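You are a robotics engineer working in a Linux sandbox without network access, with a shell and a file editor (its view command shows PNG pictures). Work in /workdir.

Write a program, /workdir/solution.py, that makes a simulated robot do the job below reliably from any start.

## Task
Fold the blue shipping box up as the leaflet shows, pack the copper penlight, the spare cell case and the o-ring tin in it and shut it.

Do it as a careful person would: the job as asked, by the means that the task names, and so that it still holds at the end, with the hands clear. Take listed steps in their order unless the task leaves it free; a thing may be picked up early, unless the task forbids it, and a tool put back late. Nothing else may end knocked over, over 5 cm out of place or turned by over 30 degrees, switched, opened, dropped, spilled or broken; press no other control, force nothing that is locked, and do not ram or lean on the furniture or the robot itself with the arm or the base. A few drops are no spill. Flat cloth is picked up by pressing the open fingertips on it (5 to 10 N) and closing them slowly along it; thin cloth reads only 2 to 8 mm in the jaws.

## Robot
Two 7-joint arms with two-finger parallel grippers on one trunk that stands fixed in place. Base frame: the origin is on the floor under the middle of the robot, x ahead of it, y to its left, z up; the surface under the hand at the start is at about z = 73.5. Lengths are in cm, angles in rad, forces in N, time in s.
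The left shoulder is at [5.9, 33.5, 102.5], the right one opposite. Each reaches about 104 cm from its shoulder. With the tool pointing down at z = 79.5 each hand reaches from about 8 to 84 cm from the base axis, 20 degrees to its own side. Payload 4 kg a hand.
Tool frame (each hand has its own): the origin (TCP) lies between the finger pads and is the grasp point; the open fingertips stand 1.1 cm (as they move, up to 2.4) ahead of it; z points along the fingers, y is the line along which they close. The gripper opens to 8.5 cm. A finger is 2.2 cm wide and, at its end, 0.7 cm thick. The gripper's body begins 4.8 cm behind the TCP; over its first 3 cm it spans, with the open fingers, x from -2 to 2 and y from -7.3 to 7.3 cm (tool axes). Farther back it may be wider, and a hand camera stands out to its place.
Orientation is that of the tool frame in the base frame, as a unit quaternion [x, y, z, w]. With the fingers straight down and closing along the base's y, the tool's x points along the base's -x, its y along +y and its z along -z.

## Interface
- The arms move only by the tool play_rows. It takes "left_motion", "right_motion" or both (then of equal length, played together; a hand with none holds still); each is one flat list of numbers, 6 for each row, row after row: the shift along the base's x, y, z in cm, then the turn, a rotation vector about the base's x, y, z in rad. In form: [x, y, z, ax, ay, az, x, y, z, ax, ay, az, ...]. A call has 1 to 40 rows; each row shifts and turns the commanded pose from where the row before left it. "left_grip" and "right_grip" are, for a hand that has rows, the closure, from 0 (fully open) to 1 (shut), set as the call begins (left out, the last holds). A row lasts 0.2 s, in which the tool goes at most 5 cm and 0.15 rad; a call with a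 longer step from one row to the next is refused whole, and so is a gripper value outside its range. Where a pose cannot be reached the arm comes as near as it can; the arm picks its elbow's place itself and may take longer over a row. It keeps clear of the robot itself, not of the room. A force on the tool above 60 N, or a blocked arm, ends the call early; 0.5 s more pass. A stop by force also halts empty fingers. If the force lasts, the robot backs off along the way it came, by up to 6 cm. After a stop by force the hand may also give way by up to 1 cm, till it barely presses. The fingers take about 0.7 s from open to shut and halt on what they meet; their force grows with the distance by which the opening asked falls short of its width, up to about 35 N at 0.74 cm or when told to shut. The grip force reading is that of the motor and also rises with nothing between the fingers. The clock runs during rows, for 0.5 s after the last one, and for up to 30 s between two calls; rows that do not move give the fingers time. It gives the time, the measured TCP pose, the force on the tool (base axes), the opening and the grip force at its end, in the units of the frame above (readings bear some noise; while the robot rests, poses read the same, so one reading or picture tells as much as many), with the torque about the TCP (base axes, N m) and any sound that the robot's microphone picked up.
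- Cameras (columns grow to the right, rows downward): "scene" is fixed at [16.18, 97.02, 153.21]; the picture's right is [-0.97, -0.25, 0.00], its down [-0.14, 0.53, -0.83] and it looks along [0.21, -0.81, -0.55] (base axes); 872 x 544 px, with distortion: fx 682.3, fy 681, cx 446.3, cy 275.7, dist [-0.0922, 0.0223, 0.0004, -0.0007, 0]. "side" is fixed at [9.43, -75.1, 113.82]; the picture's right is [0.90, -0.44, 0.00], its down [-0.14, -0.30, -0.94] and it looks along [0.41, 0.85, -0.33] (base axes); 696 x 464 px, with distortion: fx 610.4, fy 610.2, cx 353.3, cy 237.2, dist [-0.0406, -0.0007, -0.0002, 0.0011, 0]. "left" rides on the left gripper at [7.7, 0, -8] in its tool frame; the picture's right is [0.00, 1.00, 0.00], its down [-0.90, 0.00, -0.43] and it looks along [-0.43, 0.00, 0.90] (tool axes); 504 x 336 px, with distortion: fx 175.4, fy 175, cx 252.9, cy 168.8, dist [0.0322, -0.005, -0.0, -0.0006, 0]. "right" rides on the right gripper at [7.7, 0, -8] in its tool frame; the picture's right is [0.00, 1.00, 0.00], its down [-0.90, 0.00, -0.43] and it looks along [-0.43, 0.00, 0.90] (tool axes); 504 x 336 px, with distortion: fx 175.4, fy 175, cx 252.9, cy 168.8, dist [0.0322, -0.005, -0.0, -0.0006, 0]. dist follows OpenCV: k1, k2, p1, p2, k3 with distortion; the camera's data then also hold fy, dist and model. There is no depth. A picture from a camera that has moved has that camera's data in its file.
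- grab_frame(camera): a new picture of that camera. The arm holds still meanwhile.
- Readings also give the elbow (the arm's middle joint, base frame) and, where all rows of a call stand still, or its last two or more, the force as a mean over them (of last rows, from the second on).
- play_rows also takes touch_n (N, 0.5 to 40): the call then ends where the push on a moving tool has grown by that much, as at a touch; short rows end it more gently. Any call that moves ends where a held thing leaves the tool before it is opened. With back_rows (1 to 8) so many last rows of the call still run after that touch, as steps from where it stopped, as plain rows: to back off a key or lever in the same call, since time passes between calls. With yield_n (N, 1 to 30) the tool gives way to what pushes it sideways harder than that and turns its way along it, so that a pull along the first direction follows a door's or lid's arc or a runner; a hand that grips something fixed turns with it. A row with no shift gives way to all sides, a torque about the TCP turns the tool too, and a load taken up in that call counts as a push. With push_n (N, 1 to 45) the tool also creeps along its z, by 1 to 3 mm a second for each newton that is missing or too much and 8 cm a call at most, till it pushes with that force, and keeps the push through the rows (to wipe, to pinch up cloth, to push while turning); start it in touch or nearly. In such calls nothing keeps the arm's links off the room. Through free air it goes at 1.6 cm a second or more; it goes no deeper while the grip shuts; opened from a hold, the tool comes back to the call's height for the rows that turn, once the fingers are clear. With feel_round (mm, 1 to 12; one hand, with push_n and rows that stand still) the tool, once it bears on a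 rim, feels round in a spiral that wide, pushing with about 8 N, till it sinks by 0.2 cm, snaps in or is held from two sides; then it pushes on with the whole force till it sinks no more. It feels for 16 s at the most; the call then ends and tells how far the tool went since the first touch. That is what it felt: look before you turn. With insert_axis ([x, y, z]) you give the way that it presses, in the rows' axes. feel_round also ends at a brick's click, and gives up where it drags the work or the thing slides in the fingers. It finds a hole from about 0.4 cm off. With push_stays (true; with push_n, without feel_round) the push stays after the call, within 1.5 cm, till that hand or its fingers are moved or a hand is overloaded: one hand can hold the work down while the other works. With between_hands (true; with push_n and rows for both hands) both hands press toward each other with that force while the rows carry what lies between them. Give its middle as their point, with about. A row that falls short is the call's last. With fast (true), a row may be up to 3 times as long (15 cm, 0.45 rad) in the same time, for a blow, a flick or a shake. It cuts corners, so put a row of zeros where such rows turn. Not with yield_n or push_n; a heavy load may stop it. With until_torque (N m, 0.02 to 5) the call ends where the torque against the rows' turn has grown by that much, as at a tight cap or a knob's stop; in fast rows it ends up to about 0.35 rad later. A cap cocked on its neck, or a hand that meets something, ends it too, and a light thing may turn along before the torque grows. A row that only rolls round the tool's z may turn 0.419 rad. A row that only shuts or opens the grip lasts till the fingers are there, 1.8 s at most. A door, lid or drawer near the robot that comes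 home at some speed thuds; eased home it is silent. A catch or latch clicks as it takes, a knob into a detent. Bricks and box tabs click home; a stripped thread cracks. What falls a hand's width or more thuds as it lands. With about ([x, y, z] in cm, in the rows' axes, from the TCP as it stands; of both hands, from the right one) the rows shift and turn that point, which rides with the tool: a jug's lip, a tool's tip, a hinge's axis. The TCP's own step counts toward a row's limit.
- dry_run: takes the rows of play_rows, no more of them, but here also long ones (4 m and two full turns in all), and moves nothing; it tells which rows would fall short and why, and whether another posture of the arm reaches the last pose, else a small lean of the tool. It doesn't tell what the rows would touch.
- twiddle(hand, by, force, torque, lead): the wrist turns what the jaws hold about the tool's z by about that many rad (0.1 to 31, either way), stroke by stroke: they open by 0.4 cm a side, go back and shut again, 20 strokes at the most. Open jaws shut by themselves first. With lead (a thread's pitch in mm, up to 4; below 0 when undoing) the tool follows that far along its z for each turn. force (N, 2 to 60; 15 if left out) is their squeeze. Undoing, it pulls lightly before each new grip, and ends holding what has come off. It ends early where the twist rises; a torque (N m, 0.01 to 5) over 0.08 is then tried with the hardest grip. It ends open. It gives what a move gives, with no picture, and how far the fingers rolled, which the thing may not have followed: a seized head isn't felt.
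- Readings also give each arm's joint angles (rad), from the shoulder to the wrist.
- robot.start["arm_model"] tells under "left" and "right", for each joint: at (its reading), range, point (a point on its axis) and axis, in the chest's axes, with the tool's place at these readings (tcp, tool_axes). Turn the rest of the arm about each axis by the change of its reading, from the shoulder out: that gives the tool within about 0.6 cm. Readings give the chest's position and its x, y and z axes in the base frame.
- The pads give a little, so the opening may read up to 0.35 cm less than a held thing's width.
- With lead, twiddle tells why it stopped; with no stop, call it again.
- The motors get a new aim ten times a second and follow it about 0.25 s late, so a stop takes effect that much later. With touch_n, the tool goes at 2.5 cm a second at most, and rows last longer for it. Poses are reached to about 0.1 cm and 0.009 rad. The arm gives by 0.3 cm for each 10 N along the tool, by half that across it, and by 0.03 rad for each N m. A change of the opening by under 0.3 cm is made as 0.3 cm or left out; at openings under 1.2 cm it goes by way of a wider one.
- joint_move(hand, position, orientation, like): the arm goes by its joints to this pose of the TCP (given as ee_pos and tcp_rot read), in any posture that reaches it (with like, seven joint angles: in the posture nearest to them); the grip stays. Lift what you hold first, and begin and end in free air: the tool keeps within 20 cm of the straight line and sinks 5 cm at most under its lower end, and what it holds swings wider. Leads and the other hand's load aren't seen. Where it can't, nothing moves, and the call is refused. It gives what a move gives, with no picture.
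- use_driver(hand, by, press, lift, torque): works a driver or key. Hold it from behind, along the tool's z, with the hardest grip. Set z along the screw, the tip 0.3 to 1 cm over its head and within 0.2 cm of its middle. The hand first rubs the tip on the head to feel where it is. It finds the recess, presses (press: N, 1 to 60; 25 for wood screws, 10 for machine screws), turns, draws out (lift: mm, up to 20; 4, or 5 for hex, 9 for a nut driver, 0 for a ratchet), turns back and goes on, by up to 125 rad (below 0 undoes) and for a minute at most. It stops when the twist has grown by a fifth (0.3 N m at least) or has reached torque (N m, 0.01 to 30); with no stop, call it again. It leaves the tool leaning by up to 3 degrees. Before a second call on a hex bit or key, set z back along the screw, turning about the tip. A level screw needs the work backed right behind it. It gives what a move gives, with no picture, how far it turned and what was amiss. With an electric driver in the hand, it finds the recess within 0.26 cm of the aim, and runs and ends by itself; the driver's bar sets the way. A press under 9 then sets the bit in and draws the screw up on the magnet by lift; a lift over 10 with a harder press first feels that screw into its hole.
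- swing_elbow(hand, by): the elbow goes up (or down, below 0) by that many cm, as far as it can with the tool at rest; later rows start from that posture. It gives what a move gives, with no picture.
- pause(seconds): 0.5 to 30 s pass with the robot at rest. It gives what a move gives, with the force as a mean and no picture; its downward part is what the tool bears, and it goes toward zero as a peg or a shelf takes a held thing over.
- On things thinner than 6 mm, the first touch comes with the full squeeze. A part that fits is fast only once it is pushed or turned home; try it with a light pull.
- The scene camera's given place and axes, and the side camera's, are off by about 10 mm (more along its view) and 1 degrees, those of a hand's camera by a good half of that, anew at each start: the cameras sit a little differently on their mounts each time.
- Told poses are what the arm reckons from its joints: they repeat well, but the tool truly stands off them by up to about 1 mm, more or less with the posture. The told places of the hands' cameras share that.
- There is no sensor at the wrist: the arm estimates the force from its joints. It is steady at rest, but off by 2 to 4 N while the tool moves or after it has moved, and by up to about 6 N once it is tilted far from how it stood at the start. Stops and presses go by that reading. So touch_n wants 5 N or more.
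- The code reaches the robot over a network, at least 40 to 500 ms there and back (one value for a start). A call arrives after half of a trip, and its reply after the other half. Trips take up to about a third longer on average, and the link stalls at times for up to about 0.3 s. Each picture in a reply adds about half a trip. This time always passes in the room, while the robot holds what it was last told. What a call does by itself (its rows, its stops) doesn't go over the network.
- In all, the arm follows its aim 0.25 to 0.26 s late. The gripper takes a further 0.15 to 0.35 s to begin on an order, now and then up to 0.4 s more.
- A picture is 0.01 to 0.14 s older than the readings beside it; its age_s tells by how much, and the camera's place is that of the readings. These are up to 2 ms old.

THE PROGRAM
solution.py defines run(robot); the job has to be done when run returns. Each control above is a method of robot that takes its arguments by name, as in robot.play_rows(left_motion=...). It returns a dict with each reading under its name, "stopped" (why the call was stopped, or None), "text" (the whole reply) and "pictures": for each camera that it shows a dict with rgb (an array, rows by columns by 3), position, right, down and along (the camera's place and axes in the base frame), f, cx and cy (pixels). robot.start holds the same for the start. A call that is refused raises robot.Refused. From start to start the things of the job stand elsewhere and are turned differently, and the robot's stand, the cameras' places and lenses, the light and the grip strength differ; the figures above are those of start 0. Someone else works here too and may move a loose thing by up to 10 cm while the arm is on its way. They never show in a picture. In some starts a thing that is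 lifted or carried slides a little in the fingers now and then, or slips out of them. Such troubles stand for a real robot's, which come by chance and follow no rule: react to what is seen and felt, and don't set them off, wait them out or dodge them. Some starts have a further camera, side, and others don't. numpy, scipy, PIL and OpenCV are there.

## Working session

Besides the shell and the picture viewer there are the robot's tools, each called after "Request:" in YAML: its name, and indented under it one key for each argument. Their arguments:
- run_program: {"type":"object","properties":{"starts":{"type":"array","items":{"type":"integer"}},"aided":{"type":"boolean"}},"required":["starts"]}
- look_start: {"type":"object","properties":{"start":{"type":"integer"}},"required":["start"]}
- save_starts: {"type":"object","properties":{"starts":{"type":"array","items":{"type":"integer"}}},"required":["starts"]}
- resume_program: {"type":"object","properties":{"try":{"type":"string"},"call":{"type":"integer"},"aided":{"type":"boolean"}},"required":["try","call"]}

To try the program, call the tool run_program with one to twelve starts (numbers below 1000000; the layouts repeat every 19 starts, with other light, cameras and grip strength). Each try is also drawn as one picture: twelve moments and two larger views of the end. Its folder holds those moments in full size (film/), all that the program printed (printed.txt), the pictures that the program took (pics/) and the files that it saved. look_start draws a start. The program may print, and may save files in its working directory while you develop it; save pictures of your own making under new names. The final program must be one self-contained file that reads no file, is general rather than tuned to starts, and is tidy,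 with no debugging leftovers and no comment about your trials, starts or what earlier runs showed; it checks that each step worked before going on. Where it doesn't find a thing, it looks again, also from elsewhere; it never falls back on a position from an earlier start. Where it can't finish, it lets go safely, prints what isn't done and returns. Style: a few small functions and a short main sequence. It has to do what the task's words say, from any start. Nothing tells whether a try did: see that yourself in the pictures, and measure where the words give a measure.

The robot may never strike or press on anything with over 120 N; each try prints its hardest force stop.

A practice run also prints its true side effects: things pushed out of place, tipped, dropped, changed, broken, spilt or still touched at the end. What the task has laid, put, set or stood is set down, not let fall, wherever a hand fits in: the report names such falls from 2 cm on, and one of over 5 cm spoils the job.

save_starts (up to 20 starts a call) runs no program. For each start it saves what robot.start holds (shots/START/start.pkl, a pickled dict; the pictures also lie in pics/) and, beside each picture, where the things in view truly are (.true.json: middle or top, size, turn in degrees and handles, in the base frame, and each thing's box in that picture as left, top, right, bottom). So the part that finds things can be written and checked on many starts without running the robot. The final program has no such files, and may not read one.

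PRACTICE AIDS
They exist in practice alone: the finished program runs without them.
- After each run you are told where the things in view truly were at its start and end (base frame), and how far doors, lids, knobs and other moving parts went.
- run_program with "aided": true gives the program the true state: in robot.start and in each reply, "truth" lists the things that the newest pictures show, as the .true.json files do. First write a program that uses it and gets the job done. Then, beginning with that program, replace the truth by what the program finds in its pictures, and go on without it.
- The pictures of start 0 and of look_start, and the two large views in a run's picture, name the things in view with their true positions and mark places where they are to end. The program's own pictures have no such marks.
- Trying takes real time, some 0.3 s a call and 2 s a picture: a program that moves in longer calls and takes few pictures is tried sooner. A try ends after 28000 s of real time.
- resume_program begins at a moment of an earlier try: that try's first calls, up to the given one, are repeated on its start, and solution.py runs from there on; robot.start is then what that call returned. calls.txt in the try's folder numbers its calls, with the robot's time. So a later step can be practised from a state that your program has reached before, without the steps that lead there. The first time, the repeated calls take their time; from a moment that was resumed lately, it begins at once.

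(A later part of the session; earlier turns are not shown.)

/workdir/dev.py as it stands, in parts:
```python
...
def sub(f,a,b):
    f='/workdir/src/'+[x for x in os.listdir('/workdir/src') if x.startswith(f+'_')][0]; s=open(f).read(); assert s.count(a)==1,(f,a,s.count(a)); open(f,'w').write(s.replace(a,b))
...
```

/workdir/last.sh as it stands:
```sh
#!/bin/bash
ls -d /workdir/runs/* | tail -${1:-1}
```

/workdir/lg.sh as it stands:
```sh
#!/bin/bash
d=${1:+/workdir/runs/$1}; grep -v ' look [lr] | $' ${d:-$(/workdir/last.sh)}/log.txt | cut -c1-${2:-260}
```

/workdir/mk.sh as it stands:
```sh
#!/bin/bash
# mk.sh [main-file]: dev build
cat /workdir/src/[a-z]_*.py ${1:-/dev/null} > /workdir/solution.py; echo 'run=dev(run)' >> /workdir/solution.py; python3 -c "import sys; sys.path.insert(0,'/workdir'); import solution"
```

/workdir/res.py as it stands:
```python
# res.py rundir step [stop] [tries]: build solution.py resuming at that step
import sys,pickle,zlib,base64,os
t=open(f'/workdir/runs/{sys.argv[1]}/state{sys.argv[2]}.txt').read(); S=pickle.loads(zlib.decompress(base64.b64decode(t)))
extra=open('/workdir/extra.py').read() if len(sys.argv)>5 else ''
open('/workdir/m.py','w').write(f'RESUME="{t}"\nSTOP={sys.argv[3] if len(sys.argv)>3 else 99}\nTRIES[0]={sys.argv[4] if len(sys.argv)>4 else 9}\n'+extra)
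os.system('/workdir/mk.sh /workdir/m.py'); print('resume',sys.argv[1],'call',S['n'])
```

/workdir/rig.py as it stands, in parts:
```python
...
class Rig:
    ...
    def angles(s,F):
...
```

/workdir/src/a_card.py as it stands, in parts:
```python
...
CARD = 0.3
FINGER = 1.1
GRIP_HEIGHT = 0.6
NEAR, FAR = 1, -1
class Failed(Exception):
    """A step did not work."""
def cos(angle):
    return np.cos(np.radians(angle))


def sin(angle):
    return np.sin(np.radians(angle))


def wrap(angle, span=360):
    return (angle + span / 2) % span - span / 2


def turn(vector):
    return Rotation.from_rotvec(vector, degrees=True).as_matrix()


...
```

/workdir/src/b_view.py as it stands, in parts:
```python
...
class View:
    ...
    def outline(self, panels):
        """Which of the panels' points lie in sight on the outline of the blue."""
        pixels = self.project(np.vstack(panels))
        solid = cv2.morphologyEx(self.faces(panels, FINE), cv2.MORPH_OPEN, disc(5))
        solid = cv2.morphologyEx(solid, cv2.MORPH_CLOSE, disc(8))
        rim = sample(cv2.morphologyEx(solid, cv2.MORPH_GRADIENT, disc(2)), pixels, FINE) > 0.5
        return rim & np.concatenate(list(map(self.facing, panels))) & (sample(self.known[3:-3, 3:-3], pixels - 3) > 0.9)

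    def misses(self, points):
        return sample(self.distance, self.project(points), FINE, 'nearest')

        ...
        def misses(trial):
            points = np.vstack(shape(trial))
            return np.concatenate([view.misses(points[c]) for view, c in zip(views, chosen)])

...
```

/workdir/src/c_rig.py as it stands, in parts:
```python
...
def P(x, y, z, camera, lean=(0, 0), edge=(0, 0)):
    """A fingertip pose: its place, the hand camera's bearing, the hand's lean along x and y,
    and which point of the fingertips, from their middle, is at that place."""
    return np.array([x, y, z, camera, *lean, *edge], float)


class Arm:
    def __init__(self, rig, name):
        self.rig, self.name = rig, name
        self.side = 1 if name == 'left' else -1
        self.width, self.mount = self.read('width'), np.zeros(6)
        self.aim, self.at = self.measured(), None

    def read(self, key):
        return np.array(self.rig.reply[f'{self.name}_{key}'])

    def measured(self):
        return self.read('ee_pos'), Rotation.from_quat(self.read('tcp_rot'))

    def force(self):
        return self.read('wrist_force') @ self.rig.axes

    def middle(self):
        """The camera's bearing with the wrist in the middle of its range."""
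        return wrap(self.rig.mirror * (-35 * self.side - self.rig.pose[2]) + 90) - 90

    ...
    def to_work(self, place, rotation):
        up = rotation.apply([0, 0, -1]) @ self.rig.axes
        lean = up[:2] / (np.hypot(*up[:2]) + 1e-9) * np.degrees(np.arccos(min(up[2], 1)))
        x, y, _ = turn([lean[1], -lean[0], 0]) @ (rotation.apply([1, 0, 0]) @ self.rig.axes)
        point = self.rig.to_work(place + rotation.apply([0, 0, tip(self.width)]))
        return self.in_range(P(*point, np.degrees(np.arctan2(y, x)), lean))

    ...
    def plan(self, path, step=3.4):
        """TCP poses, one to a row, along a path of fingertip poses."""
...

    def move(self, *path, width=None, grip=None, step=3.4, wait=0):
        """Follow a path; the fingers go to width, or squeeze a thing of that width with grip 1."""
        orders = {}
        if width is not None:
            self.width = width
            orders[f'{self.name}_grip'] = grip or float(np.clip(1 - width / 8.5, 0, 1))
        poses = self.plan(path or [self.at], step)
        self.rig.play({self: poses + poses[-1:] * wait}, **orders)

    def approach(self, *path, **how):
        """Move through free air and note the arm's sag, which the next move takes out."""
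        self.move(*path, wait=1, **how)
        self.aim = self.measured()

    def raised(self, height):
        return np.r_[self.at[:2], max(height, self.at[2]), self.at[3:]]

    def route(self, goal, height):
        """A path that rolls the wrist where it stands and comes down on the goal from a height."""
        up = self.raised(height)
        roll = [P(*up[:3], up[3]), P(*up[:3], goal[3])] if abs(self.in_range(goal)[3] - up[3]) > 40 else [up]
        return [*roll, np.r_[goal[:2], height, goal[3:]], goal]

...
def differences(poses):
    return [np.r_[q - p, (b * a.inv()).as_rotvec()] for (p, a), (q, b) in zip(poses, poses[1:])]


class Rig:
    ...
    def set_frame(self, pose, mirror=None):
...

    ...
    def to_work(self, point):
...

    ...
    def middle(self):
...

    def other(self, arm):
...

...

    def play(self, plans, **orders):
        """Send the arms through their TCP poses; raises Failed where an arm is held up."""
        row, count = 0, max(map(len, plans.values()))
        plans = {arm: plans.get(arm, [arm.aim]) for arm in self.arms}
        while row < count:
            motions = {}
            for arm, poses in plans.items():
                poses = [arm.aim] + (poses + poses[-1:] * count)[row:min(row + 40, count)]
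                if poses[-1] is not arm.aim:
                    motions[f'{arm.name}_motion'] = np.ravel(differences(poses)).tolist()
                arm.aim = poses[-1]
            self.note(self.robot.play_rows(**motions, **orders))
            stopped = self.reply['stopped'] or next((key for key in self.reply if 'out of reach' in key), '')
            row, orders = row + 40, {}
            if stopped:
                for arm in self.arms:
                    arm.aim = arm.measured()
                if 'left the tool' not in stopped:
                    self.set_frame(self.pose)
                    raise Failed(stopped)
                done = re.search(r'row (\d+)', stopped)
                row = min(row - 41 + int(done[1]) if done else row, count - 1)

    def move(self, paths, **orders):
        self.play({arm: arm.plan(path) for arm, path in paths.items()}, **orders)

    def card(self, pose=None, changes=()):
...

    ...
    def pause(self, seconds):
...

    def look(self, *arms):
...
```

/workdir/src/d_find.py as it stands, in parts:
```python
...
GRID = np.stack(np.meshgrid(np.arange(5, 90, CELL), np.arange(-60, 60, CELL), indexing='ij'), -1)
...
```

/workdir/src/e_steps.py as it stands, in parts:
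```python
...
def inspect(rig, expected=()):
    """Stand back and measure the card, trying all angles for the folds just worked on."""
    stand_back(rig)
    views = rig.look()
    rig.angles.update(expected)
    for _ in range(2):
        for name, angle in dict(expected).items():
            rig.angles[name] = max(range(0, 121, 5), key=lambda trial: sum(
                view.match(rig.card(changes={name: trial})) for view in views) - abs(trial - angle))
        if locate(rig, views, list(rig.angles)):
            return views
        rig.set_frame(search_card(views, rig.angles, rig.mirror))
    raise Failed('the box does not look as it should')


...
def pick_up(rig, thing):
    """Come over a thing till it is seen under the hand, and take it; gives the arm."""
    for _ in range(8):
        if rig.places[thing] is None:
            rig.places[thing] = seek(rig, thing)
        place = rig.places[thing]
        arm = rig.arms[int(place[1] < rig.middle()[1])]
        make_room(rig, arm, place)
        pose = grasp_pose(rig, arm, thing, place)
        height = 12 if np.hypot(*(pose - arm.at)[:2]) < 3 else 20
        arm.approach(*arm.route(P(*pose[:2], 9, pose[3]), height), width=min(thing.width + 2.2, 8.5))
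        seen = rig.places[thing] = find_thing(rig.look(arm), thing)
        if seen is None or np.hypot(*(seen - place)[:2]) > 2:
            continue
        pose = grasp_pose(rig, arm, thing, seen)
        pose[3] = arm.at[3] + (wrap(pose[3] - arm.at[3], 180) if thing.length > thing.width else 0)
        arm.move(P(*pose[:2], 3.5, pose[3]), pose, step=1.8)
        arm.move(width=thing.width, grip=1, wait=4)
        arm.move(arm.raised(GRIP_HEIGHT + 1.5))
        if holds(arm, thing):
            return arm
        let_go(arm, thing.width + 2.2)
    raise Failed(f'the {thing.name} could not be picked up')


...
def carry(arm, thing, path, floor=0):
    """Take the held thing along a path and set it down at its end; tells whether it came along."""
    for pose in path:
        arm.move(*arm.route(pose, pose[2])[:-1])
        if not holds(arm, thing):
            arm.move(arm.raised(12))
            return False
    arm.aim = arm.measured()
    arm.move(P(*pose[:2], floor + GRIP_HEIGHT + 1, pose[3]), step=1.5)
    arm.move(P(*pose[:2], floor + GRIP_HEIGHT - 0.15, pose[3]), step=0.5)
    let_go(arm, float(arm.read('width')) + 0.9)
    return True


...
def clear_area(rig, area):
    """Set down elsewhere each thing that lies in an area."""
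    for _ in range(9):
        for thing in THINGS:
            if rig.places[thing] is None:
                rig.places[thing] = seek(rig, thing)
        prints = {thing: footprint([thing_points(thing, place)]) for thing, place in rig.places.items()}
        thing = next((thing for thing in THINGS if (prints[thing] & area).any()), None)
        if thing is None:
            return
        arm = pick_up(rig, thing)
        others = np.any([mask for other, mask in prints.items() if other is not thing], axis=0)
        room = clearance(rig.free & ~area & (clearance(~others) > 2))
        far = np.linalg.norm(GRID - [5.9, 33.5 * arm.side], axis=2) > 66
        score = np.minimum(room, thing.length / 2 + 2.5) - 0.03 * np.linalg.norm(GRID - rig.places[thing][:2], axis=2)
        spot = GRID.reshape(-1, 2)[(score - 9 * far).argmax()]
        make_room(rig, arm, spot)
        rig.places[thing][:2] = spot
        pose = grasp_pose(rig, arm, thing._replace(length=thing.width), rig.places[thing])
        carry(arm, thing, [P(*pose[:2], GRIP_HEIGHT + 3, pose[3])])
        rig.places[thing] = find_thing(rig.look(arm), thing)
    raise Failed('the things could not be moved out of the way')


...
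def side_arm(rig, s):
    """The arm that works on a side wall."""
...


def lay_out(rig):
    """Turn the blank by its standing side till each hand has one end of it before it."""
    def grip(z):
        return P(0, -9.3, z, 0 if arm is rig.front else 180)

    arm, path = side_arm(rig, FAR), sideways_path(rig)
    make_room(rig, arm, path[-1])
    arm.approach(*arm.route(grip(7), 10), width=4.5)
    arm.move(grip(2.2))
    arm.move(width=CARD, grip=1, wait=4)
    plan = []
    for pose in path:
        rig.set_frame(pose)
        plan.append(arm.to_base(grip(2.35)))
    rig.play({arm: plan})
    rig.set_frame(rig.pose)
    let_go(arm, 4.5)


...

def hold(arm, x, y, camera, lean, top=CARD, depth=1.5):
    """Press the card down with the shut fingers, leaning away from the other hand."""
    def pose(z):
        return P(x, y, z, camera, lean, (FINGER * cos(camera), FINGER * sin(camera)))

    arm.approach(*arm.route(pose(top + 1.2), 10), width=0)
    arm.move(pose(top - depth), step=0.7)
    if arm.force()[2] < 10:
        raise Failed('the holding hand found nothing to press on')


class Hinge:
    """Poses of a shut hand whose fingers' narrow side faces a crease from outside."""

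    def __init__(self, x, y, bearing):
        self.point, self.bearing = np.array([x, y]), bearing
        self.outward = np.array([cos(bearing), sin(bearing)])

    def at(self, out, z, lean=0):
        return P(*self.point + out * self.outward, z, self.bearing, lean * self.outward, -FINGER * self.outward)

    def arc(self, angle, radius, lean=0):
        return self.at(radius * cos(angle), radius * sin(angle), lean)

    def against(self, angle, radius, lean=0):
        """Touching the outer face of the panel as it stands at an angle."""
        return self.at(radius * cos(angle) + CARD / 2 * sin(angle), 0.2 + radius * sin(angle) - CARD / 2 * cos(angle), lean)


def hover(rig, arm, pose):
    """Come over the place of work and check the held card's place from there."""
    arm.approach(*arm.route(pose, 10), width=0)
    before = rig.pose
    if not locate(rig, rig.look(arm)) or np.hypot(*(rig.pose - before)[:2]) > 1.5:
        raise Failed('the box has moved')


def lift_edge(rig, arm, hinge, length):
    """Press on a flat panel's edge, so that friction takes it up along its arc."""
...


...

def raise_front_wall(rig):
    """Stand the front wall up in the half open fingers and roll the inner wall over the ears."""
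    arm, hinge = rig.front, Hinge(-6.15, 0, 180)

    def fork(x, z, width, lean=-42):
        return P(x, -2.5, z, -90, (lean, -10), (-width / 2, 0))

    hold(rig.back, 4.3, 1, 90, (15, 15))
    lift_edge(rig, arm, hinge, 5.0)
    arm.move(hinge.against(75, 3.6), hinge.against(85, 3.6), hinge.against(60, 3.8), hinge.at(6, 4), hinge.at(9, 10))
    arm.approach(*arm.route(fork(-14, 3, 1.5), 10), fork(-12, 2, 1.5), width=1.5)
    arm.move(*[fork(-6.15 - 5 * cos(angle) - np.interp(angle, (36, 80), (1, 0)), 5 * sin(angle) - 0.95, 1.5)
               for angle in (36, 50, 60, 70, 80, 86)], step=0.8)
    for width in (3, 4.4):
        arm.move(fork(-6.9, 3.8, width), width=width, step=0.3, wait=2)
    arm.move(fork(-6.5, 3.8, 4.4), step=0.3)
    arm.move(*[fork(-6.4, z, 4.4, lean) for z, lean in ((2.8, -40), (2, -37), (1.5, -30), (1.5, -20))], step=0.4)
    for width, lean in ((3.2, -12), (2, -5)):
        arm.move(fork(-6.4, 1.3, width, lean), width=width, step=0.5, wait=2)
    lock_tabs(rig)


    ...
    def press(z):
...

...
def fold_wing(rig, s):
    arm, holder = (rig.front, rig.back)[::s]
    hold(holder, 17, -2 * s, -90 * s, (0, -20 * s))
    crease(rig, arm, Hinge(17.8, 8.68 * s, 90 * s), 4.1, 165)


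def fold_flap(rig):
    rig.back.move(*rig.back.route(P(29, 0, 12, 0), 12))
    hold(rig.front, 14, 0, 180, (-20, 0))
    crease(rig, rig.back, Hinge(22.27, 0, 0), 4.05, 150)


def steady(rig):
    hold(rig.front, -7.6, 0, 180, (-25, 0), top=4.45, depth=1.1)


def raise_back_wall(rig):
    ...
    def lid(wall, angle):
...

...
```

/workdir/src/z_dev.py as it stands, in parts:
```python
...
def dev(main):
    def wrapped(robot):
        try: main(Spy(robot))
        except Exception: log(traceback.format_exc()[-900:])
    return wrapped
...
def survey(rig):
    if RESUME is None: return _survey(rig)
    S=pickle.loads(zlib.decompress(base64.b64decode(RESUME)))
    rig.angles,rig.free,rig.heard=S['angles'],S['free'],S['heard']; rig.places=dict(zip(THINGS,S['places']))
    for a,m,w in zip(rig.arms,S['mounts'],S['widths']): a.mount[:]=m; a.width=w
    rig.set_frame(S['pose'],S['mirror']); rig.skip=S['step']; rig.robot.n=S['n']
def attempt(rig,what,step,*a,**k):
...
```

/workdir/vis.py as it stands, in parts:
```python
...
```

```bash
cd /workdir && python3 - <<'EOF'
from dev import *
# rig: pending grip orders, two-handed approach
sub('c','''        self.width, self.mount = self.read('width'), np.zeros(6)''','''        self.width, self.order, self.mount = self.read('width'), {}, np.zeros(6)''')
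sub('c','''    def move(self, *path, width=None, grip=None, step=3.4, wait=0):
        """Follow a path; the fingers go to width, or squeeze a thing of that width with grip 1."""
        orders = {}
        if width is not None:
            self.width = width
            orders[f'{self.name}_grip'] = grip or float(np.clip(1 - width / 8.5, 0, 1))
        poses = self.plan(path or [self.at], step)
        self.rig.play({self: poses + poses[-1:] * wait}, **orders)
''','''    def set_fingers(self, width, grip=None):
        """With the next move the fingers go to a width, or squeeze a thing of that width with grip 1."""
        self.width, self.order = width, {f'{self.name}_grip': grip or float(np.clip(1 - width / 8.5, 0, 1))}

    def move(self, *path, width=None, grip=None, step=3.4, wait=0):
        if width is not None:
            self.set_fingers(width, grip)
        self.rig.move({self: path or [self.at]}, step, wait)
''')
sub('c','''    def play(self, plans, **orders):''','''    def play(self, plans):''')
sub('c','''                    motions[f'{arm.name}_motion'] = np.ravel(differences(poses)).tolist()
''','''                    motions |= {f'{arm.name}_motion': np.ravel(differences(poses)).tolist(), **arm.order}
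                    arm.order = {}
''')
sub('c','play_rows(**motions, **orders)','play_rows(**motions)')
sub('c','row, orders = row + 40, {}','row += 40')
sub('c','''    def move(self, paths, **orders):
        self.play({arm: arm.plan(path) for arm, path in paths.items()}, **orders)''','''    def move(self, paths, step=3.4, wait=0):
        plans = {arm: arm.plan(path, step) for arm, path in paths.items()}
        self.play({arm: poses + poses[-1:] * wait for arm, poses in plans.items()})''')
sub('c','''    def raised(self, height):
        return np.r_[self.at[:2], max(height, self.at[2]), self.at[3:]]

    def route(self, goal, height):
        """A path that rolls the wrist where it stands and comes down on the goal from a height."""''','''    def raised(self, height):
        return at_height(self.at, max(height, self.at[2]))

    def route(self, goal, height):
        """A path that rises, rolls the wrist where it stands and ends at a height over the goal."""''')
sub('c','''        return [*roll, np.r_[goal[:2], height, goal[3:]], goal]''','''        return [*roll, at_height(goal, height)]''')
sub('c','''class Arm:''','''def at_height(pose, z):
    return np.r_[pose[:2], z, pose[3:]]


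class Arm:''')
sub('e','''arm.approach(*arm.route(P(*pose[:2], 9, pose[3]), height), width''','''arm.approach(*arm.route(pose, height), at_height(pose, 9), width''')
sub('e','''arm.move(P(*pose[:2], 3.5, pose[3]), pose, step=1.8)''','''arm.move(at_height(pose, 3.5), pose, step=1.8)''')
sub('e','''arm.move(*arm.route(pose, pose[2])[:-1])''','''arm.move(*arm.route(pose, pose[2]))''')
sub('e','''P(*pose[:2], floor + GRIP_HEIGHT + 1, pose[3])''','''at_height(pose, floor + GRIP_HEIGHT + 1)''')
sub('e','''P(*pose[:2], floor + GRIP_HEIGHT - 0.15, pose[3])''','''at_height(pose, floor + GRIP_HEIGHT - 0.15)''')
sub('e','''arm.approach(*arm.route(grip(7), 10), width=4.5)''','''arm.approach(*arm.route(grip(7), 10), grip(7), width=4.5)''')
sub('e','- abs(trial - angle))','- abs(trial - angle) / 3)')
s=open('src/e_steps.py').read()
a=s.index('def hold('); b=s.index('class Hinge')
s=s[:a]+'''def pressing(x, y, camera, lean, top=CARD):
    """The shut fingers on the card, leaning away from the other hand."""
    return P(x, y, top, camera, lean, (FINGER * cos(camera), FINGER * sin(camera)))


def begin(rig, arm, start, press, depth=1.5):
    """See from above that the card is still in place; then one hand goes to its start and the other holds the card."""
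    holder = rig.other(arm)
    for each in rig.arms:
        each.set_fingers(0)
    rig.move({arm: arm.route(start, 12), holder: holder.route(press, 12)})
    view, = rig.look(arm)
    if np.mean(np.abs(view.misses(np.vstack(rig.card())[view.outline(rig.card())])) < 3) < 0.6:
        raise Failed('the box has moved')
    rig.move({arm: [start], holder: [at_height(press, press[2] + 1.2)]}, wait=1)
    for each in rig.arms:
        each.aim = each.measured()
    holder.move(at_height(press, press[2] - depth), step=0.7)
    if holder.force()[2] < 10:
        raise Failed('the holding hand found nothing to press on')


'''+s[b:]
a=s.index('def hover('); b=s.index('def raise_front_wall')
s=s[:a]+'''def lift_edge(arm, hinge, length):
    """Press on a flat panel's edge, so that friction takes it up along its arc."""
    arm.move(hinge.at(length + 0.8, -0.15), hinge.at(length - 0.85, -0.15), step=0.5)
    arm.move(*[hinge.arc(angle, length - 0.9) for angle in range(10, 61, 10)])


def crease(rig, arm, press, hinge, length, over, seconds=3, lean=0):
    """Lift a panel and bend it well past its angle, since it springs back."""
    def pose(angle):
        return hinge.against(angle, length - 1.2, np.interp(angle, (60, 120), (0, lean)))

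    begin(rig, arm, hinge.at(length + 0.9, 0.6), press)
    lift_edge(arm, hinge, length)
    arm.move(*map(pose, np.linspace(75, over, 7)))
    rig.pause(seconds)
    arm.move(*map(pose, np.linspace(over - 20, 60, 5)), hinge.at(length - 1, length))


def fold_side(rig, s):
    arm = side_arm(rig, s)
    holder = rig.other(arm)
    camera = holder.middle() + np.clip(wrap(-90 * s - holder.middle()), -145, 145)
    crease(rig, arm, pressing(0, -3 * s, camera, (0, -20 * s)), Hinge(0, 9.15 * s, 90 * s), 4.85, 135, 6)


def fold_ear(rig, s, e):
    def pose(angle, radius, z):
        along, inward = radius * cos(angle), radius * sin(angle)
        corner = (-0.8 * e * sin(angle), -FINGER * s * np.clip(2 * cos(angle), -1, 1))
        return P(e * (5.83 + along), s * (9.5 - inward), z, 90 * s, (0, 8 * s), corner)

    arm = rig.back if e > 0 else rig.front
    begin(rig, arm, pose(-30, 5.6, 0.9), pressing(-9 * e, 0, 90 + 90 * e, (-15 * e, 0)), 1.1)
    arm.move(pose(0, 4.6, 0.9), pose(25, 4.5, 0.9), pose(50, 4.3, 1.2), pose(75, 4.2, 1.8), pose(100, 4.2, 1.8),
             pose(125, 4.2, 1.6), pose(145, 4.2, 1.3), pose(160, 4.2, 1.3), step=1.2, wait=8)
    arm.move(pose(130, 4.2, 1.8), pose(100, 4.2, 2), pose(60, 4.2, 2), step=1.5)


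def crease_inner_wall(rig):
    crease(rig, rig.front, pressing(-7.7, 0, 0, (28, 0)), Hinge(-10.95, 0, 180), 5.35, 132, 5, lean=20)


'''+s[b:]
open('src/e_steps.py','w').write(s)
sub('e','''    hold(rig.back, 4.3, 1, 90, (15, 15))
    lift_edge(rig, arm, hinge, 5.0)
''','''    begin(rig, arm, hinge.at(9, 0.6), pressing(4.3, 1, 90, (15, 15)))
    arm.move(hinge.at(5.9, 0.2), step=1)
    lift_edge(arm, hinge, 5.0)
''')
sub('e','''arm.approach(*arm.route(fork(-14, 3, 1.5), 10), fork(-12, 2, 1.5), width=1.5)''','''arm.approach(*arm.route(fork(-14, 3, 1.5), 10), fork(-14, 3, 1.5), fork(-12, 2, 1.5), width=1.5)''')
sub('e','''    arm, holder = (rig.front, rig.back)[::s]
    hold(holder, 17, -2 * s, -90 * s, (0, -20 * s))
    crease(rig, arm, Hinge(17.8, 8.68 * s, 90 * s), 4.1, 165)
''','''    arm = rig.front if s == NEAR else rig.back
    crease(rig, arm, pressing(17, -2 * s, -90 * s, (0, -20 * s)), Hinge(17.8, 8.68 * s, 90 * s), 4.1, 165)
''')
sub('e','''    rig.back.move(*rig.back.route(P(29, 0, 12, 0), 12))
    hold(rig.front, 14, 0, 180, (-20, 0))
    crease(rig, rig.back, Hinge(22.27, 0, 0), 4.05, 150)


def steady(rig):
    hold(rig.front, -7.6, 0, 180, (-25, 0), top=4.45, depth=1.1)
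''','''    crease(rig, rig.back, pressing(14, 0, 180, (-20, 0)), Hinge(22.27, 0, 0), 4.05, 150)


def steady(rig, start):
    """Hold the tray by the top of its front wall."""
    begin(rig, rig.back, start, Hinge(-5.6, 0, 180).at(0, 5.3, 25), 1)
''')
sub('e','''    steady(rig)
    hover(rig, arm, lid.at(14, 10))
    arm.approach(lid.at(13.5, 0.6))
''','''    steady(rig, lid.at(13.7, 0.6))
''')
sub('e','''    steady(rig)
    hover(rig, rig.back, Hinge(0, 0, 0).at(21, 12))
    rig.back.approach(lid(30, 18))
''','''    steady(rig, Hinge(0, 0, 0).at(21, 11, 35))
    rig.back.move(lid(30, 18))
''')
EOF
grep -n "def wing" -A6 s1.py; grep -n "sidehand" s1.py; cat runs/040_start26/calls.txt | sed -n '118,138p' | cut -c1-120
```

```text
18:def wing(g,s,amax=165):
19-    k,h=sidehand(s)
20-    g.move(k,P(17.8,s*14,9,s*90))
21-    press(g,h,17,-s*2,-s*90,0,-s*20)
22-    fold(g,k,(17.8,s*8.68),(0,s),4.1,s*90,amax)
23-    rise(g,h)
24-def flap(g,amax=150):
1:def sidehand(s): return (BACK,FRONT) if s>0 else (FRONT,BACK)
19:    k,h=sidehand(s)
118 280.0 s pause
119 282.1 s play_rows
120 284.8 s play_rows
121 285.3 s grab_frame
122 286.0 s grab_frame
123 291.7 s play_rows
124 293.4 s play_rows
125 295.8 s play_rows
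126 296.2 s grab_frame
127 299.1 s play_rows
128 301.2 s play_rows
129 303.4 s play_rows
130 305.7 s play_rows
131 311.8 s pause
132 313.9 s play_rows
133 317.5 s play_rows
134 317.9 s grab_frame
135 318.7 s grab_frame
136 326.4 s play_rows
137 328.1 s play_rows
138 330.4 s play_rows
```

```bash
cd /workdir && python3 - <<'EOF'
from dev import *
sub('e','''    arm = rig.front if s == NEAR else rig.back
    crease(rig, arm, pressing(17''','''    crease(rig, side_arm(rig, s), pressing(17''')
sub('z',"    rig.set_frame(S['pose'],S['mirror']);","    rig.angles={k:(v if v<105 or k=='inner' else 90) for k,v in rig.angles.items()}\n    rig.set_frame(S['pose'],S['mirror']);")
EOF
python3 res.py 040_start26 9 99 1
```

```text
resume 040_start26 call 122
```

Request:
resume_program:
  try: "040_start26"
  call: 122
  aided: true

```text
start 26: the program ran to its end; ended at 407 s after 52 calls; force stops 0; side effects: none; picture: runs/041_start26/film.png
truly, at the start (base frame, cm): blue shipping box middle [44.4, -1.7, 73.6], turned -91.0 degrees; copper penlight middle [54.6, 16.9, 74.5], turned 6.0 degrees; blue shipping box inside top [44.5, -1.7, 73.8], turned -91.0 degrees; spare cell case middle [58.6, -24.8, 74.4], turned -50.0 degrees; o-ring tin middle [32.0, -28.5, 74.4], turned -46.0 degrees; lamp thumb nut middle [46.5, -55.0, 82.3], turned -90.0 degrees; burnt board middle [55.5, -41.5, 74.9], turned -90.0 degrees; ribbed parts rest middle [45.0, -41.5, 74.1], turned -90.0 degrees; front frame middle [46.5, -60.0, 81.1], turned -90.0 degrees; cover pane middle [46.5, -60.0, 80.4], turned -90.0 degrees; reflector block middle [46.5, -60.0, 79.2], turned -90.0 degrees; spacer plate middle [46.5, -60.0, 78.0], turned -90.0 degrees; new board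 middle [46.5, -60.0, 77.5], turned -90.0 degrees; blue shipping box left side middle [44.6, 9.9, 73.6], turned to 0.0 degrees (shut 90.0, open 0.0); blue shipping box left back ear middle [53.1, 9.7, 73.6], turned to 0.0 degrees (shut 90.0, open 0.0); blue shipping box right back ear middle [52.6, -13.4, 73.6], turned to 0.0 degrees (shut 90.0, open 0.0)
truly, at the end (base frame, cm): blue shipping box middle [45.2, 3.3, 73.7], turned 180.0 degrees; copper penlight middle [59.9, 17.8, 74.5], turned 36.0 degrees; blue shipping box inside top [45.2, 3.1, 73.8], turned 180.0 degrees; spare cell case middle [62.9, -29.4, 74.4], turned -49.0 degrees; o-ring tin middle [32.0, -28.5, 74.4], turned -46.0 degrees; blue shipping box wall top middle [45.2, 9.2, 78.5], turned to 78.5 degrees (shut 90.0, open 0.0); blue shipping box inner wall middle [45.2, 8.8, 76.2], turned to 100.5 degrees (shut 90.0, open 0.0); blue shipping box front wall middle [45.2, 9.5, 76.1], turned to 89.5 degrees (shut 90.0, open 0.0); blue shipping box right front ear middle [38.9, 9.2, 76.1], turned to 89.6 degrees (shut 90.0, open 0.0); blue shipping box left front ear middle [51.5, 9.1, 76.1], turned to 89.6 degrees (shut 90.0, open 0.0); blue shipping box lid middle [45.2, -13.3, 73.7], turned to 0.0 degrees (shut 90.0, open 0.0); blue shipping box lid flap middle [45.1, -20.9, 73.7], turned to 0.1 degrees (shut 90.0, open 0.0); blue shipping box right side middle [36.0, 3.3, 76.1], turned to 88.7 degrees (shut 90.0, open 0.0); blue shipping box left side middle [54.4, 3.3, 76.1], turned to 88.8 degrees (shut 90.0, open 0.0); blue shipping box right lid wing middle [34.7, -13.6, 73.7], turned to 2.8 degrees (shut 90.0, open 0.0); blue shipping box back wall middle [45.2, -5.3, 73.7], turned to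 -0.0 degrees (shut 90.0, open 0.0)
truly, parts that move: blue shipping box left side turns from 90 (shut) to 0 (open) degrees: 0 at the start, 0 to 134.8 on the way, 88.8 at the end; blue shipping box left back ear turns from 90 (shut) to 0 (open) degrees: 0 at the start, -1.1 to 160.5 on the way, 89.4 at the end; blue shipping box right back ear turns from 90 (shut) to 0 (open) degrees: 0 at the start, 0 to 161.6 on the way, 90.6 at the end; blue shipping box right side turns from 90 (shut) to 0 (open) degrees: 0 at the start, 0 to 128.2 on the way, 88.7 at the end; blue shipping box right lid wing turns from 90 (shut) to 0 (open) degrees: 0 at the start, 0 to 2.8 on the way, 2.8 at the end; blue shipping box left lid wing turns from 90 (shut) to 0 (open) degrees: 0 at the start, 0 to 0.1 on the way, 0.1 at the end; blue shipping box left front ear turns from 90 (shut) to 0 (open) degrees: -0 at the start, -1.1 to 161.8 on the way, 89.6 at the end; blue shipping box right front ear turns from 90 (shut) to 0 (open) degrees: -0 at the start, -0 to 160.4 on the way, 89.6 at the end
```

```bash
cd /workdir; ./lg.sh
```

```text
== step 9 call 122 crease the inner wall
[123] 291s begin f:-17.17,0.01,11.99 F 0,-2,0 w0.0 b:-7.72,-0.02,12.02 F 2,-1,0 w0.0 | box -0.1,-0.2 -0 fS=74 fEf=91 fEb=90 nS=70 nEf=91 nEb=91
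[125] 294s begin f:-17.18,0.00,0.56 F 0,-2,-0 w0.0 b:-7.71,-0.01,1.57 F 1,-3,-2 w0.0 | 
[126] 296s begin b:-7.72,-0.08,0.16 F 6,6,24 w0.0 | 
[127] 298s lift_edge f:-16.35,-0.02,-0.06 F -13,-1,5 w0.0 (oth 7,6,24) | 
[128] 300s lift_edge f:-13.35,0.01,3.93 F -4,-1,1 w0.0 (oth 6,6,24) | TOP=18 IW=53
[129] 302s crease f:-8.57,0.00,3.57 F -7,-1,5 w0.0 (oth 7,6,23) | IW=118
[130] 309s crease (oth -7,-1,4) (oth 7,5,24) | 
[131] 311s crease f:-15.29,0.04,5.42 F 1,-1,-0 w0.0 (oth 6,6,24) | TOP=6 IW=69
[132] 315s stand_back f:-10.20,0.07,20.03 F 1,-1,-1 w0.0 b:19.85,0.04,20.03 F 0,0,-1 w0.0 | 
   fit 44.71,-1.57,-90.22 76,72,91,93,86,94,125,17 met 0.99
   err -0.07,-0.09 0.2 fS 76/74 nS 72/70 nEf 91/91 fEf 93/91 nEb 86/91 fEb 94/90 IW 125/69 TOP 17/6
== step 10 call 134 lock the front wall
[135] 323s begin f:-15.18,-0.04,12.04 F 0,-1,0 w0.0 b:4.26,1.04,12.00 F 2,0,-0 w0.0 | 
[137] 326s begin f:-15.14,-0.01,0.57 F -0,-1,1 w0.0 b:4.32,1.09,1.52 F 3,-2,0 w0.0 | 
[138] 328s begin b:4.23,0.95,0.22 F 7,4,33 w0.0 | 
[139] 330s raise_front_wall f:-12.06,0.02,0.27 F -1,-2,-0 w0.0 (oth 7,4,32) | IW=84
[140] 332s lift_edge f:-11.81,-0.04,-0.07 F -21,-0,6 w0.0 (oth 8,4,33) | box -0.1,-0.2 1 TOP=8 IW=88
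[141] 334s lift_edge f:-8.42,0.03,3.58 F -3,-2,-1 w0.0 (oth 8,4,32) | FW=66 IW=69
[142] 336s raise_front_wall f:-15.21,-0.05,10.03 F 0,-1,-1 w0.0 (oth 8,4,32) | FW=37 TOP=6
[143] 341s raise_front_wall f:-12.04,-2.51,2.04 F 1,-2,-1 w1.5 (oth 8,3,32) | 
[144] 344s raise_front_wall f:-6.62,-2.52,4.16 F -2,-1,2 w1.6 (oth 8,3,32) | FW=94 IW=63 fEf=107 nEf=107
[145] 346s raise_front_wall f:-7.00,-2.49,3.83 F -2,-2,-2 w3.1 (oth 8,3,32) | fEf=112
[146] 348s raise_front_wall f:-6.93,-2.52,3.93 F -1,-2,1 w4.4 (oth 7,3,32) | FW=83 IW=72 fEf=91 nS=72 nEf=92
[147] 349s raise_front_wall f:-6.60,-2.53,3.87 F -1,-1,-1 w4.4 (oth 7,3,32) | 
[148] 352s raise_front_wall f:-5.86,-2.79,3.95 F -2,6,40 w4.9 (oth 7,2,30) | FW=94 TOP=10 IW=77 fS=78 fEf=108 nS=78 nEf=111
[149] 354s raise_front_wall f:-5.71,-2.89,4.51 F -7,10,53 w3.7 (oth 7,2,30) | IW=80
[150] 355s raise_front_wall f:-5.18,-2.93,4.86 F 1,9,55 w3.6 (oth 6,1,30) | IW=85 fS=80 nS=80
[151] 358s lock_tabs f:-4.35,-2.95,4.98 F 6,6,52 w3.4 (oth 6,2,30) | TOP=4 IW=94 fS=82 fEf=106 nS=82
[152] 362s lock_tabs b:-5.53,3.86,6.45 F -0,2,-2 w0.0 !! stopped: stopped in row 10 (left hand): the held thing left the tool; the commanded pose is now the measured one | box -0.5,-0.3 -1 FW=91 TOP=33 IW=130 fS=88 fEf=90 nS=89 nEf=90
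[153] 364s lock_tabs f:-5.86,-2.57,1.62 F -0,-2,2 w1.1 b:-5.47,4.08,6.56 F 2,-1,-2 w0.0 | box -0.2,-0.2 -0 TOP=52 IW=124
[154] 366s lock_tabs b:-5.69,4.00,5.27 F 3,1,20 w0.0 | box -0.1,-0.1 -0 tilt1 TOP=59 IW=120
[155] 368s lock_tabs b:-5.71,3.99,5.22 F 6,3,29 w0.0 | TOP=64 IW=116
[156] 369s lock_tabs b:-5.68,3.99,5.07 F 7,4,34 w0.0 | TOP=79 IW=101
[157] 370s lock_tabs b:-5.47,4.02,8.97 F 2,-1,0 w0.0 !! heard: click, click | box 0.0,-0.1 -0
[158] 372s lock_tabs f:-10.73,-2.47,1.54 F 1,-1,1 w1.0 | box -5.0,-0.1 -0
[159] 374s lock_tabs f:-5.80,-2.50,1.52 F 1,-1,0 w3.0 | box 0.0,-0.1 -0
[160] 377s stand_back f:-10.18,0.07,20.03 F 1,-2,0 w3.0 b:19.90,-0.07,19.98 F 3,-1,-3 w0.0 | 
   fit 44.68,3.28,-89.87 91,91,82,71,88,95,100,46,84 met 0.97
   err -0.12,-0.12 -0.1 fS 91/89 nS 91/89 nEf 82/90 fEf 71/90 nEb 88/91 fEb 95/89 IW 100/100 TOP 46/78 FW 84/90
== step 11 call 162 fold a lid wing
[163] 383s begin f:17.02,-1.95,11.93 F 2,-2,1 w0.0 b:17.89,13.62,11.96 F 1,0,-3 w0.0 | box -0.1,-0.1 0
[165] 386s begin f:16.98,-1.99,1.50 F 1,-0,1 w0.0 b:17.89,13.70,0.58 F 1,1,-1 w0.0 | 
[166] 388s begin f:17.06,-2.08,0.17 F -4,4,20 w0.0 | 
[167] 390s lift_edge (oth -2,1,18) b:17.81,12.42,-0.06 F 2,9,5 w0.0 | box -0.0,-0.3 0
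[168] 392s lift_edge (oth -1,-2,18) b:17.71,10.21,2.77 F 4,1,-1 w0.0 | box -0.0,-0.6 0 nW=3
[169] 395s crease (oth -1,-2,18) b:17.77,5.92,1.08 F 2,-1,-1 w0.0 | 
[170] 399s crease (oth -1,-2,18) | 
[171] 401s crease (oth -1,-2,18) b:17.76,11.77,4.11 F 2,-0,-1 w0.0 | 
[172] 405s stand_back f:-10.08,-0.06,19.99 F 0,-1,-0 w0.0 b:19.78,0.02,19.94 F 1,0,0 w0.0 | 
   fit 45.15,3.15,-90.13 91,91,76,86,94,94,100,46,86,6 met 0.92
   err -0.15,-0.05 0.1 fS 91/89 nS 91/89 nEf 76/90 fEf 86/90 nEb 94/91 fEb 94/89 IW 100/100 TOP 46/78 FW 86/90 nW 6/3
PRINT fold a lid wing: not yet
all last):
  File "solution.py", line 1026, in wrapped
    try: main(SPY[0])
         ~~~~^^^^^^^^
  File "solution.py", line 945, in run
    fold_up(rig)
    ~~~~~~~^^^^^
  File "solution.py", line 936, in fold_up
    fold('fold a lid wing', lambda: fold_wing(rig, s), ('wing', s), 91, 84)
    ~~~~^^^^^^^^^^^^^^^^^^^^^^^^^^^^^^^^^^^^^^^^^^^^^^^^^^^^^^^^^^^^^^^^^^^
  File "solution.py", line 925, in fold
    attempt(rig, what, step, {name: rest}, lambda: rig.angles[name] > least)
    ~~~~~~~^^^^^^^^^^^^^^^^^^^^^^^^^^^^^^^^^^^^^^^^^^^^^^^^^^^^^^^^^^^^^^^^^
  File "solution.py", line 1051, in attempt
    return _attempt(rig,what,counted,*a,**k)
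  File "solution.py", line 552, in attempt
    step()
    ~~~~^^
  File "solution.py", line 1049, in counted
    if n[0]>TRIES[0]: raise SystemError('no more tries')
                      ^^^^^^^^^^^^^^^^^^^^^^^^^^^^^^^^^^
SystemError: no more tries
```

```bash
cd /workdir && cat > extra.py <<'EOF'
def fold_wing(rig,s):
    arm=side_arm(rig,s); hinge=Hinge(17.8,8.68*s,90*s); length=4.1
    for depth,pre,z0 in ((1.5,.85,-.15),):
        begin(rig,arm,hinge.at(length+.9,.6),pressing(17,-2*s,-90*s,(0,-20*s)),depth)
        arm.move(hinge.at(length+.8,z0),step=.5)
        for u in (.2,-.2,-.5,-pre): arm.move(hinge.at(length+u,z0),step=.5)
        for a in (0,3,6,10,15,20,30,45): arm.move(hinge.arc(a,length-pre-.05))
    raise SystemError('end')
EOF
python3 res.py 041_start26 11 99 1 x; tail -3 runs/041_start26/calls.txt; grep -h "over" runs/00[5-9]*/log.txt runs/01[0-3]*/log.txt | cut -c1-150 | head -40
```

```text
resume 041_start26 call 162
172 405.1 s play_rows
173 405.5 s grab_frame
174 406.3 s grab_frame
[8] over l:-0.06,6.74,2.89 F -0,-1,-0 w0.0 | 
[18] over r:-0.02,-6.81,2.88 F -2,1,1 w0.0 | 
[8] over l:-0.01,6.80,2.82 F -0,-1,0 w0.0 | 
[18] over r:-0.02,-6.76,2.89 F -2,1,-1 w0.0 | 
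[8] over l:0.00,6.70,2.80 F 0,-1,-1 w0.0 | 
[18] over r:0.03,-6.74,2.85 F -1,-0,-0 w0.0 | 
[8] over l:0.01,6.74,2.89 F 1,1,2 w0.0 | LS=132
[18] over r:0.16,-6.78,2.92 F 0,-1,2 w0.0 | LS=74 RS=133
```

Request:
resume_program:
  try: "041_start26"
  call: 162
  aided: true

```text
start 26: the program ran to its end; ended at 403 s after 17 calls; force stops 0; side effects: box lid is still touched; box right dust is still touched; picture: runs/042_start26/film.png
truly, at the start (base frame, cm): blue shipping box middle [44.4, -1.7, 73.6], turned -91.0 degrees; copper penlight middle [54.6, 16.9, 74.5], turned 6.0 degrees; blue shipping box inside top [44.5, -1.7, 73.8], turned -91.0 degrees; spare cell case middle [58.6, -24.8, 74.4], turned -50.0 degrees; o-ring tin middle [32.0, -28.5, 74.4], turned -46.0 degrees; lamp thumb nut middle [46.5, -55.0, 82.3], turned -90.0 degrees; burnt board middle [55.5, -41.5, 74.9], turned -90.0 degrees; ribbed parts rest middle [45.0, -41.5, 74.1], turned -90.0 degrees; front frame middle [46.5, -60.0, 81.1], turned -90.0 degrees; cover pane middle [46.5, -60.0, 80.4], turned -90.0 degrees; reflector block middle [46.5, -60.0, 79.2], turned -90.0 degrees; spacer plate middle [46.5, -60.0, 78.0], turned -90.0 degrees; new board middle [46.5, -60.0, 77.5], turned -90.0 degrees; blue shipping box left side middle [44.6, 9.9, 73.6], turned to 0.0 degrees (shut 90.0, open 0.0); blue shipping box left back ear middle [53.1, 9.7, 73.6], turned to 0.0 degrees (shut 90.0, open 0.0); blue shipping box right back ear middle [52.6, -13.4, 73.6], turned to 0.0 degrees (shut 90.0, open 0.0)
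truly, at the end (base frame, cm): blue shipping box middle [45.3, 3.2, 73.7], turned 180.0 degrees; copper penlight middle [59.9, 17.8, 74.5], turned 36.0 degrees; blue shipping box inside top [45.3, 3.1, 73.8], turned 180.0 degrees; spare cell case middle [62.9, -29.4, 74.4], turned -49.0 degrees; o-ring tin middle [32.0, -28.5, 74.4], turned -46.0 degrees; blue shipping box lid middle [45.3, -13.4, 73.6], turned to 0.0 degrees (shut 90.0, open 0.0); blue shipping box right lid wing middle [35.1, -13.6, 74.6], turned to 33.3 degrees (shut 90.0, open 0.0); blue shipping box lid flap middle [45.2, -21.0, 73.6], turned to 0.1 degrees (shut 90.0, open 0.0); blue shipping box left lid wing middle [55.7, -13.7, 73.6], turned to 0.1 degrees (shut 90.0, open 0.0); blue shipping box back wall middle [45.3, -5.3, 73.6], turned to -0.0 degrees (shut 90.0, open 0.0); blue shipping box left back ear middle [51.8, -2.6, 76.1], turned to 89.4 degrees (shut 90.0, open 0.0); blue shipping box right back ear middle [38.8, -2.5, 76.1], turned to 90.6 degrees (shut 90.0, open 0.0); blue shipping box right side middle [36.1, 3.3, 76.1], turned to 88.7 degrees (shut 90.0, open 0.0); blue shipping box left side middle [54.5, 3.2, 76.1], turned to 88.8 degrees (shut 90.0, open 0.0); blue shipping box inner wall middle [45.3, 8.7, 76.2], turned to 100.5 degrees (shut 90.0, open 0.0); blue shipping box wall top middle [45.3, 9.1, 78.5], turned to 78.5 degrees (shut 90.0, open 0.0)
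truly, parts that move: blue shipping box left side turns from 90 (shut) to 0 (open) degrees: 0 at the start, 0 to 88.8 on the way, 88.8 at the end; blue shipping box left back ear turns from 90 (shut) to 0 (open) degrees: 0 at the start, 0 to 89.9 on the way, 89.4 at the end; blue shipping box right back ear turns from 90 (shut) to 0 (open) degrees: 0 at the start, 0 to 91.1 on the way, 90.6 at the end; blue shipping box right front ear turns from 90 (shut) to 0 (open) degrees: 90.6 at the start, 89.6 to 111.5 on the way, 89.6 at the end; blue shipping box left front ear turns from 90 (shut) to 0 (open) degrees: 91 at the start, 89.6 to 111.6 on the way, 89.6 at the end; blue shipping box wall top turns from 90 (shut) to 0 (open) degrees: 0.4 at the start, 0.4 to 80.1 on the way, 78.5 at the end; blue shipping box front wall turns from 90 (shut) to 0 (open) degrees: 0.1 at the start, -0.1 to 95.3 on the way, 89.5 at the end; blue shipping box lid turns from 90 (shut) to 0 (open) degrees: -0 at the start, -0 to 0.1 on the way, 0 at the end
```

```bash
cd /workdir && sed -i 's/except Exception: log(traceback.format_exc()\[-900:\])/except SystemError as e: log("END",e)\n        except Exception: log(traceback.format_exc()[-900:])/' src/z_dev.py; ./lg.sh | head -22
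```

```text
== step 11 call 162 fold a lid wing
[163] 382s begin f:16.95,-1.99,11.96 F 1,-1,1 w0.0 b:17.86,13.71,12.02 F 2,0,-2 w0.0 | box -0.1,-0.1 0 TOP=78 IW=100 fS=89 fEb=89 nS=89 nEb=91
[165] 385s begin f:16.96,-2.00,1.49 F 1,-0,2 w0.0 b:17.84,13.76,0.62 F 2,0,0 w0.0 | 
[166] 387s begin f:17.08,-2.07,0.15 F -4,3,21 w0.0 | 
[167] 388s fold_wing (oth -4,3,21) b:17.72,13.53,-0.03 F 1,-1,4 w0.0 | 
[168] 390s fold_wing (oth -4,3,21) b:17.77,13.02,-0.04 F 1,2,3 w0.0 | 
[169] 391s fold_wing (oth -4,3,21) b:17.74,12.66,-0.02 F 1,3,3 w0.0 | 
[170] 392s fold_wing (oth -3,2,20) b:17.77,12.54,-0.04 F 1,5,4 w0.0 | 
[171] 393s fold_wing (oth -2,-0,20) b:17.85,12.37,-0.05 F 2,9,6 w0.0 | box -0.0,-0.4 0
[172] 394s fold_wing (oth -1,-2,19) b:17.84,12.30,-0.03 F 1,7,2 w0.0 | 
[173] 395s fold_wing (oth -0,-2,18) b:17.85,12.27,0.08 F 3,5,-2 w0.0 | 
[174] 396s fold_wing (oth -1,-2,18) b:17.84,12.24,0.14 F 3,5,-2 w0.0 | nW=3
[175] 398s fold_wing (oth -0,-2,18) b:17.86,12.21,0.36 F 2,6,-2 w0.0 | nW=6
[176] 399s fold_wing (oth -0,-2,18) b:17.89,12.17,0.59 F 3,8,-3 w0.0 | nW=10
[177] 400s fold_wing (oth -0,-2,18) b:17.88,12.16,0.85 F 3,8,-3 w0.0 | nW=13
[178] 401s fold_wing (oth 0,-3,17) b:17.89,11.94,1.45 F 3,8,-3 w0.0 | nW=22
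[179] 402s fold_wing (oth 0,-3,17) b:17.88,11.50,2.22 F 5,10,2 w0.0 | box 0.1,-0.6 0 nW=33
up(rig)
    ~~~~~~~^^^^^
  File "solution.py", line 936, in fold_up
    fold('fold a lid wing', lambda: fold_wing(rig, s), ('wing', s), 91, 84)
    ~~~~^^^^^^^^^^^^^^^^^^^^^^^^^^^^^^^^^^^^^^^^^^^^^^^^^^^^^^^^^^^^^^^^^^^
```

```bash
cd /workdir && python3 - <<'EOF'
from dev import *
sub('e','''    holder.move(at_height(press, press[2] - depth), step=0.7)
''','''    # A pressing arm shoves away from its shoulder; make it lean against the working hand instead.
    shoulder = rig.to_work(np.r_[holder.shoulder, 0])
    brace = 0.3 * depth * unit(shoulder[:2] - press[:2]) + 0.3 * unit(start[:2] - press[:2])
    holder.move(press, press + P(*brace, -depth, 0), step=0.7)
''')
sub('e','''np.linalg.norm(GRID - [5.9, 33.5 * arm.side], axis=2)''','np.linalg.norm(GRID - arm.shoulder, axis=2)')
sub('c','''        self.width, self.order''','''        self.shoulder = np.array([5.9, 33.5 * self.side])
        self.width, self.order, self.mount = self.read('width'), {}, np.zeros(6)
#X''') if False else None
sub('c','''        self.side = 1 if name == 'left' else -1
''','''        self.side = 1 if name == 'left' else -1
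        self.shoulder = np.array([5.9, 33.5 * self.side])
''')
sub('a','''def turn(vector):''','''def unit(vector):
    return vector / np.linalg.norm(vector)


def turn(vector):''')
sub('e','''    arm.move(hinge.at(length + 0.8, -0.15), hinge.at(length - 0.85, -0.15), step=0.5)
    arm.move(*[hinge.arc(angle, length - 0.9) for angle in range(10, 61, 10)])
''','''    arm.move(hinge.at(length + 0.8, -0.15), hinge.at(length - 0.9, -0.15), step=0.5)
    arm.move(*[hinge.at(length * cos(angle) - np.interp(angle, (15, 50), (0.95, 0.5)), 0.92 * length * sin(angle))
               for angle in (0, 2, 4, 7, 11, 16, 22, 30, 40, 50, 60)])
''')
sub('e','4.85, 135, 6)','4.85, 158, 3)')
sub('e','def begin(rig, arm, start, press, depth=1.5):','def begin(rig, arm, start, press, depth=1.7):')
EOF
python3 res.py 040_start26 2 12 1
```

```text
resume 040_start26 call 38
```

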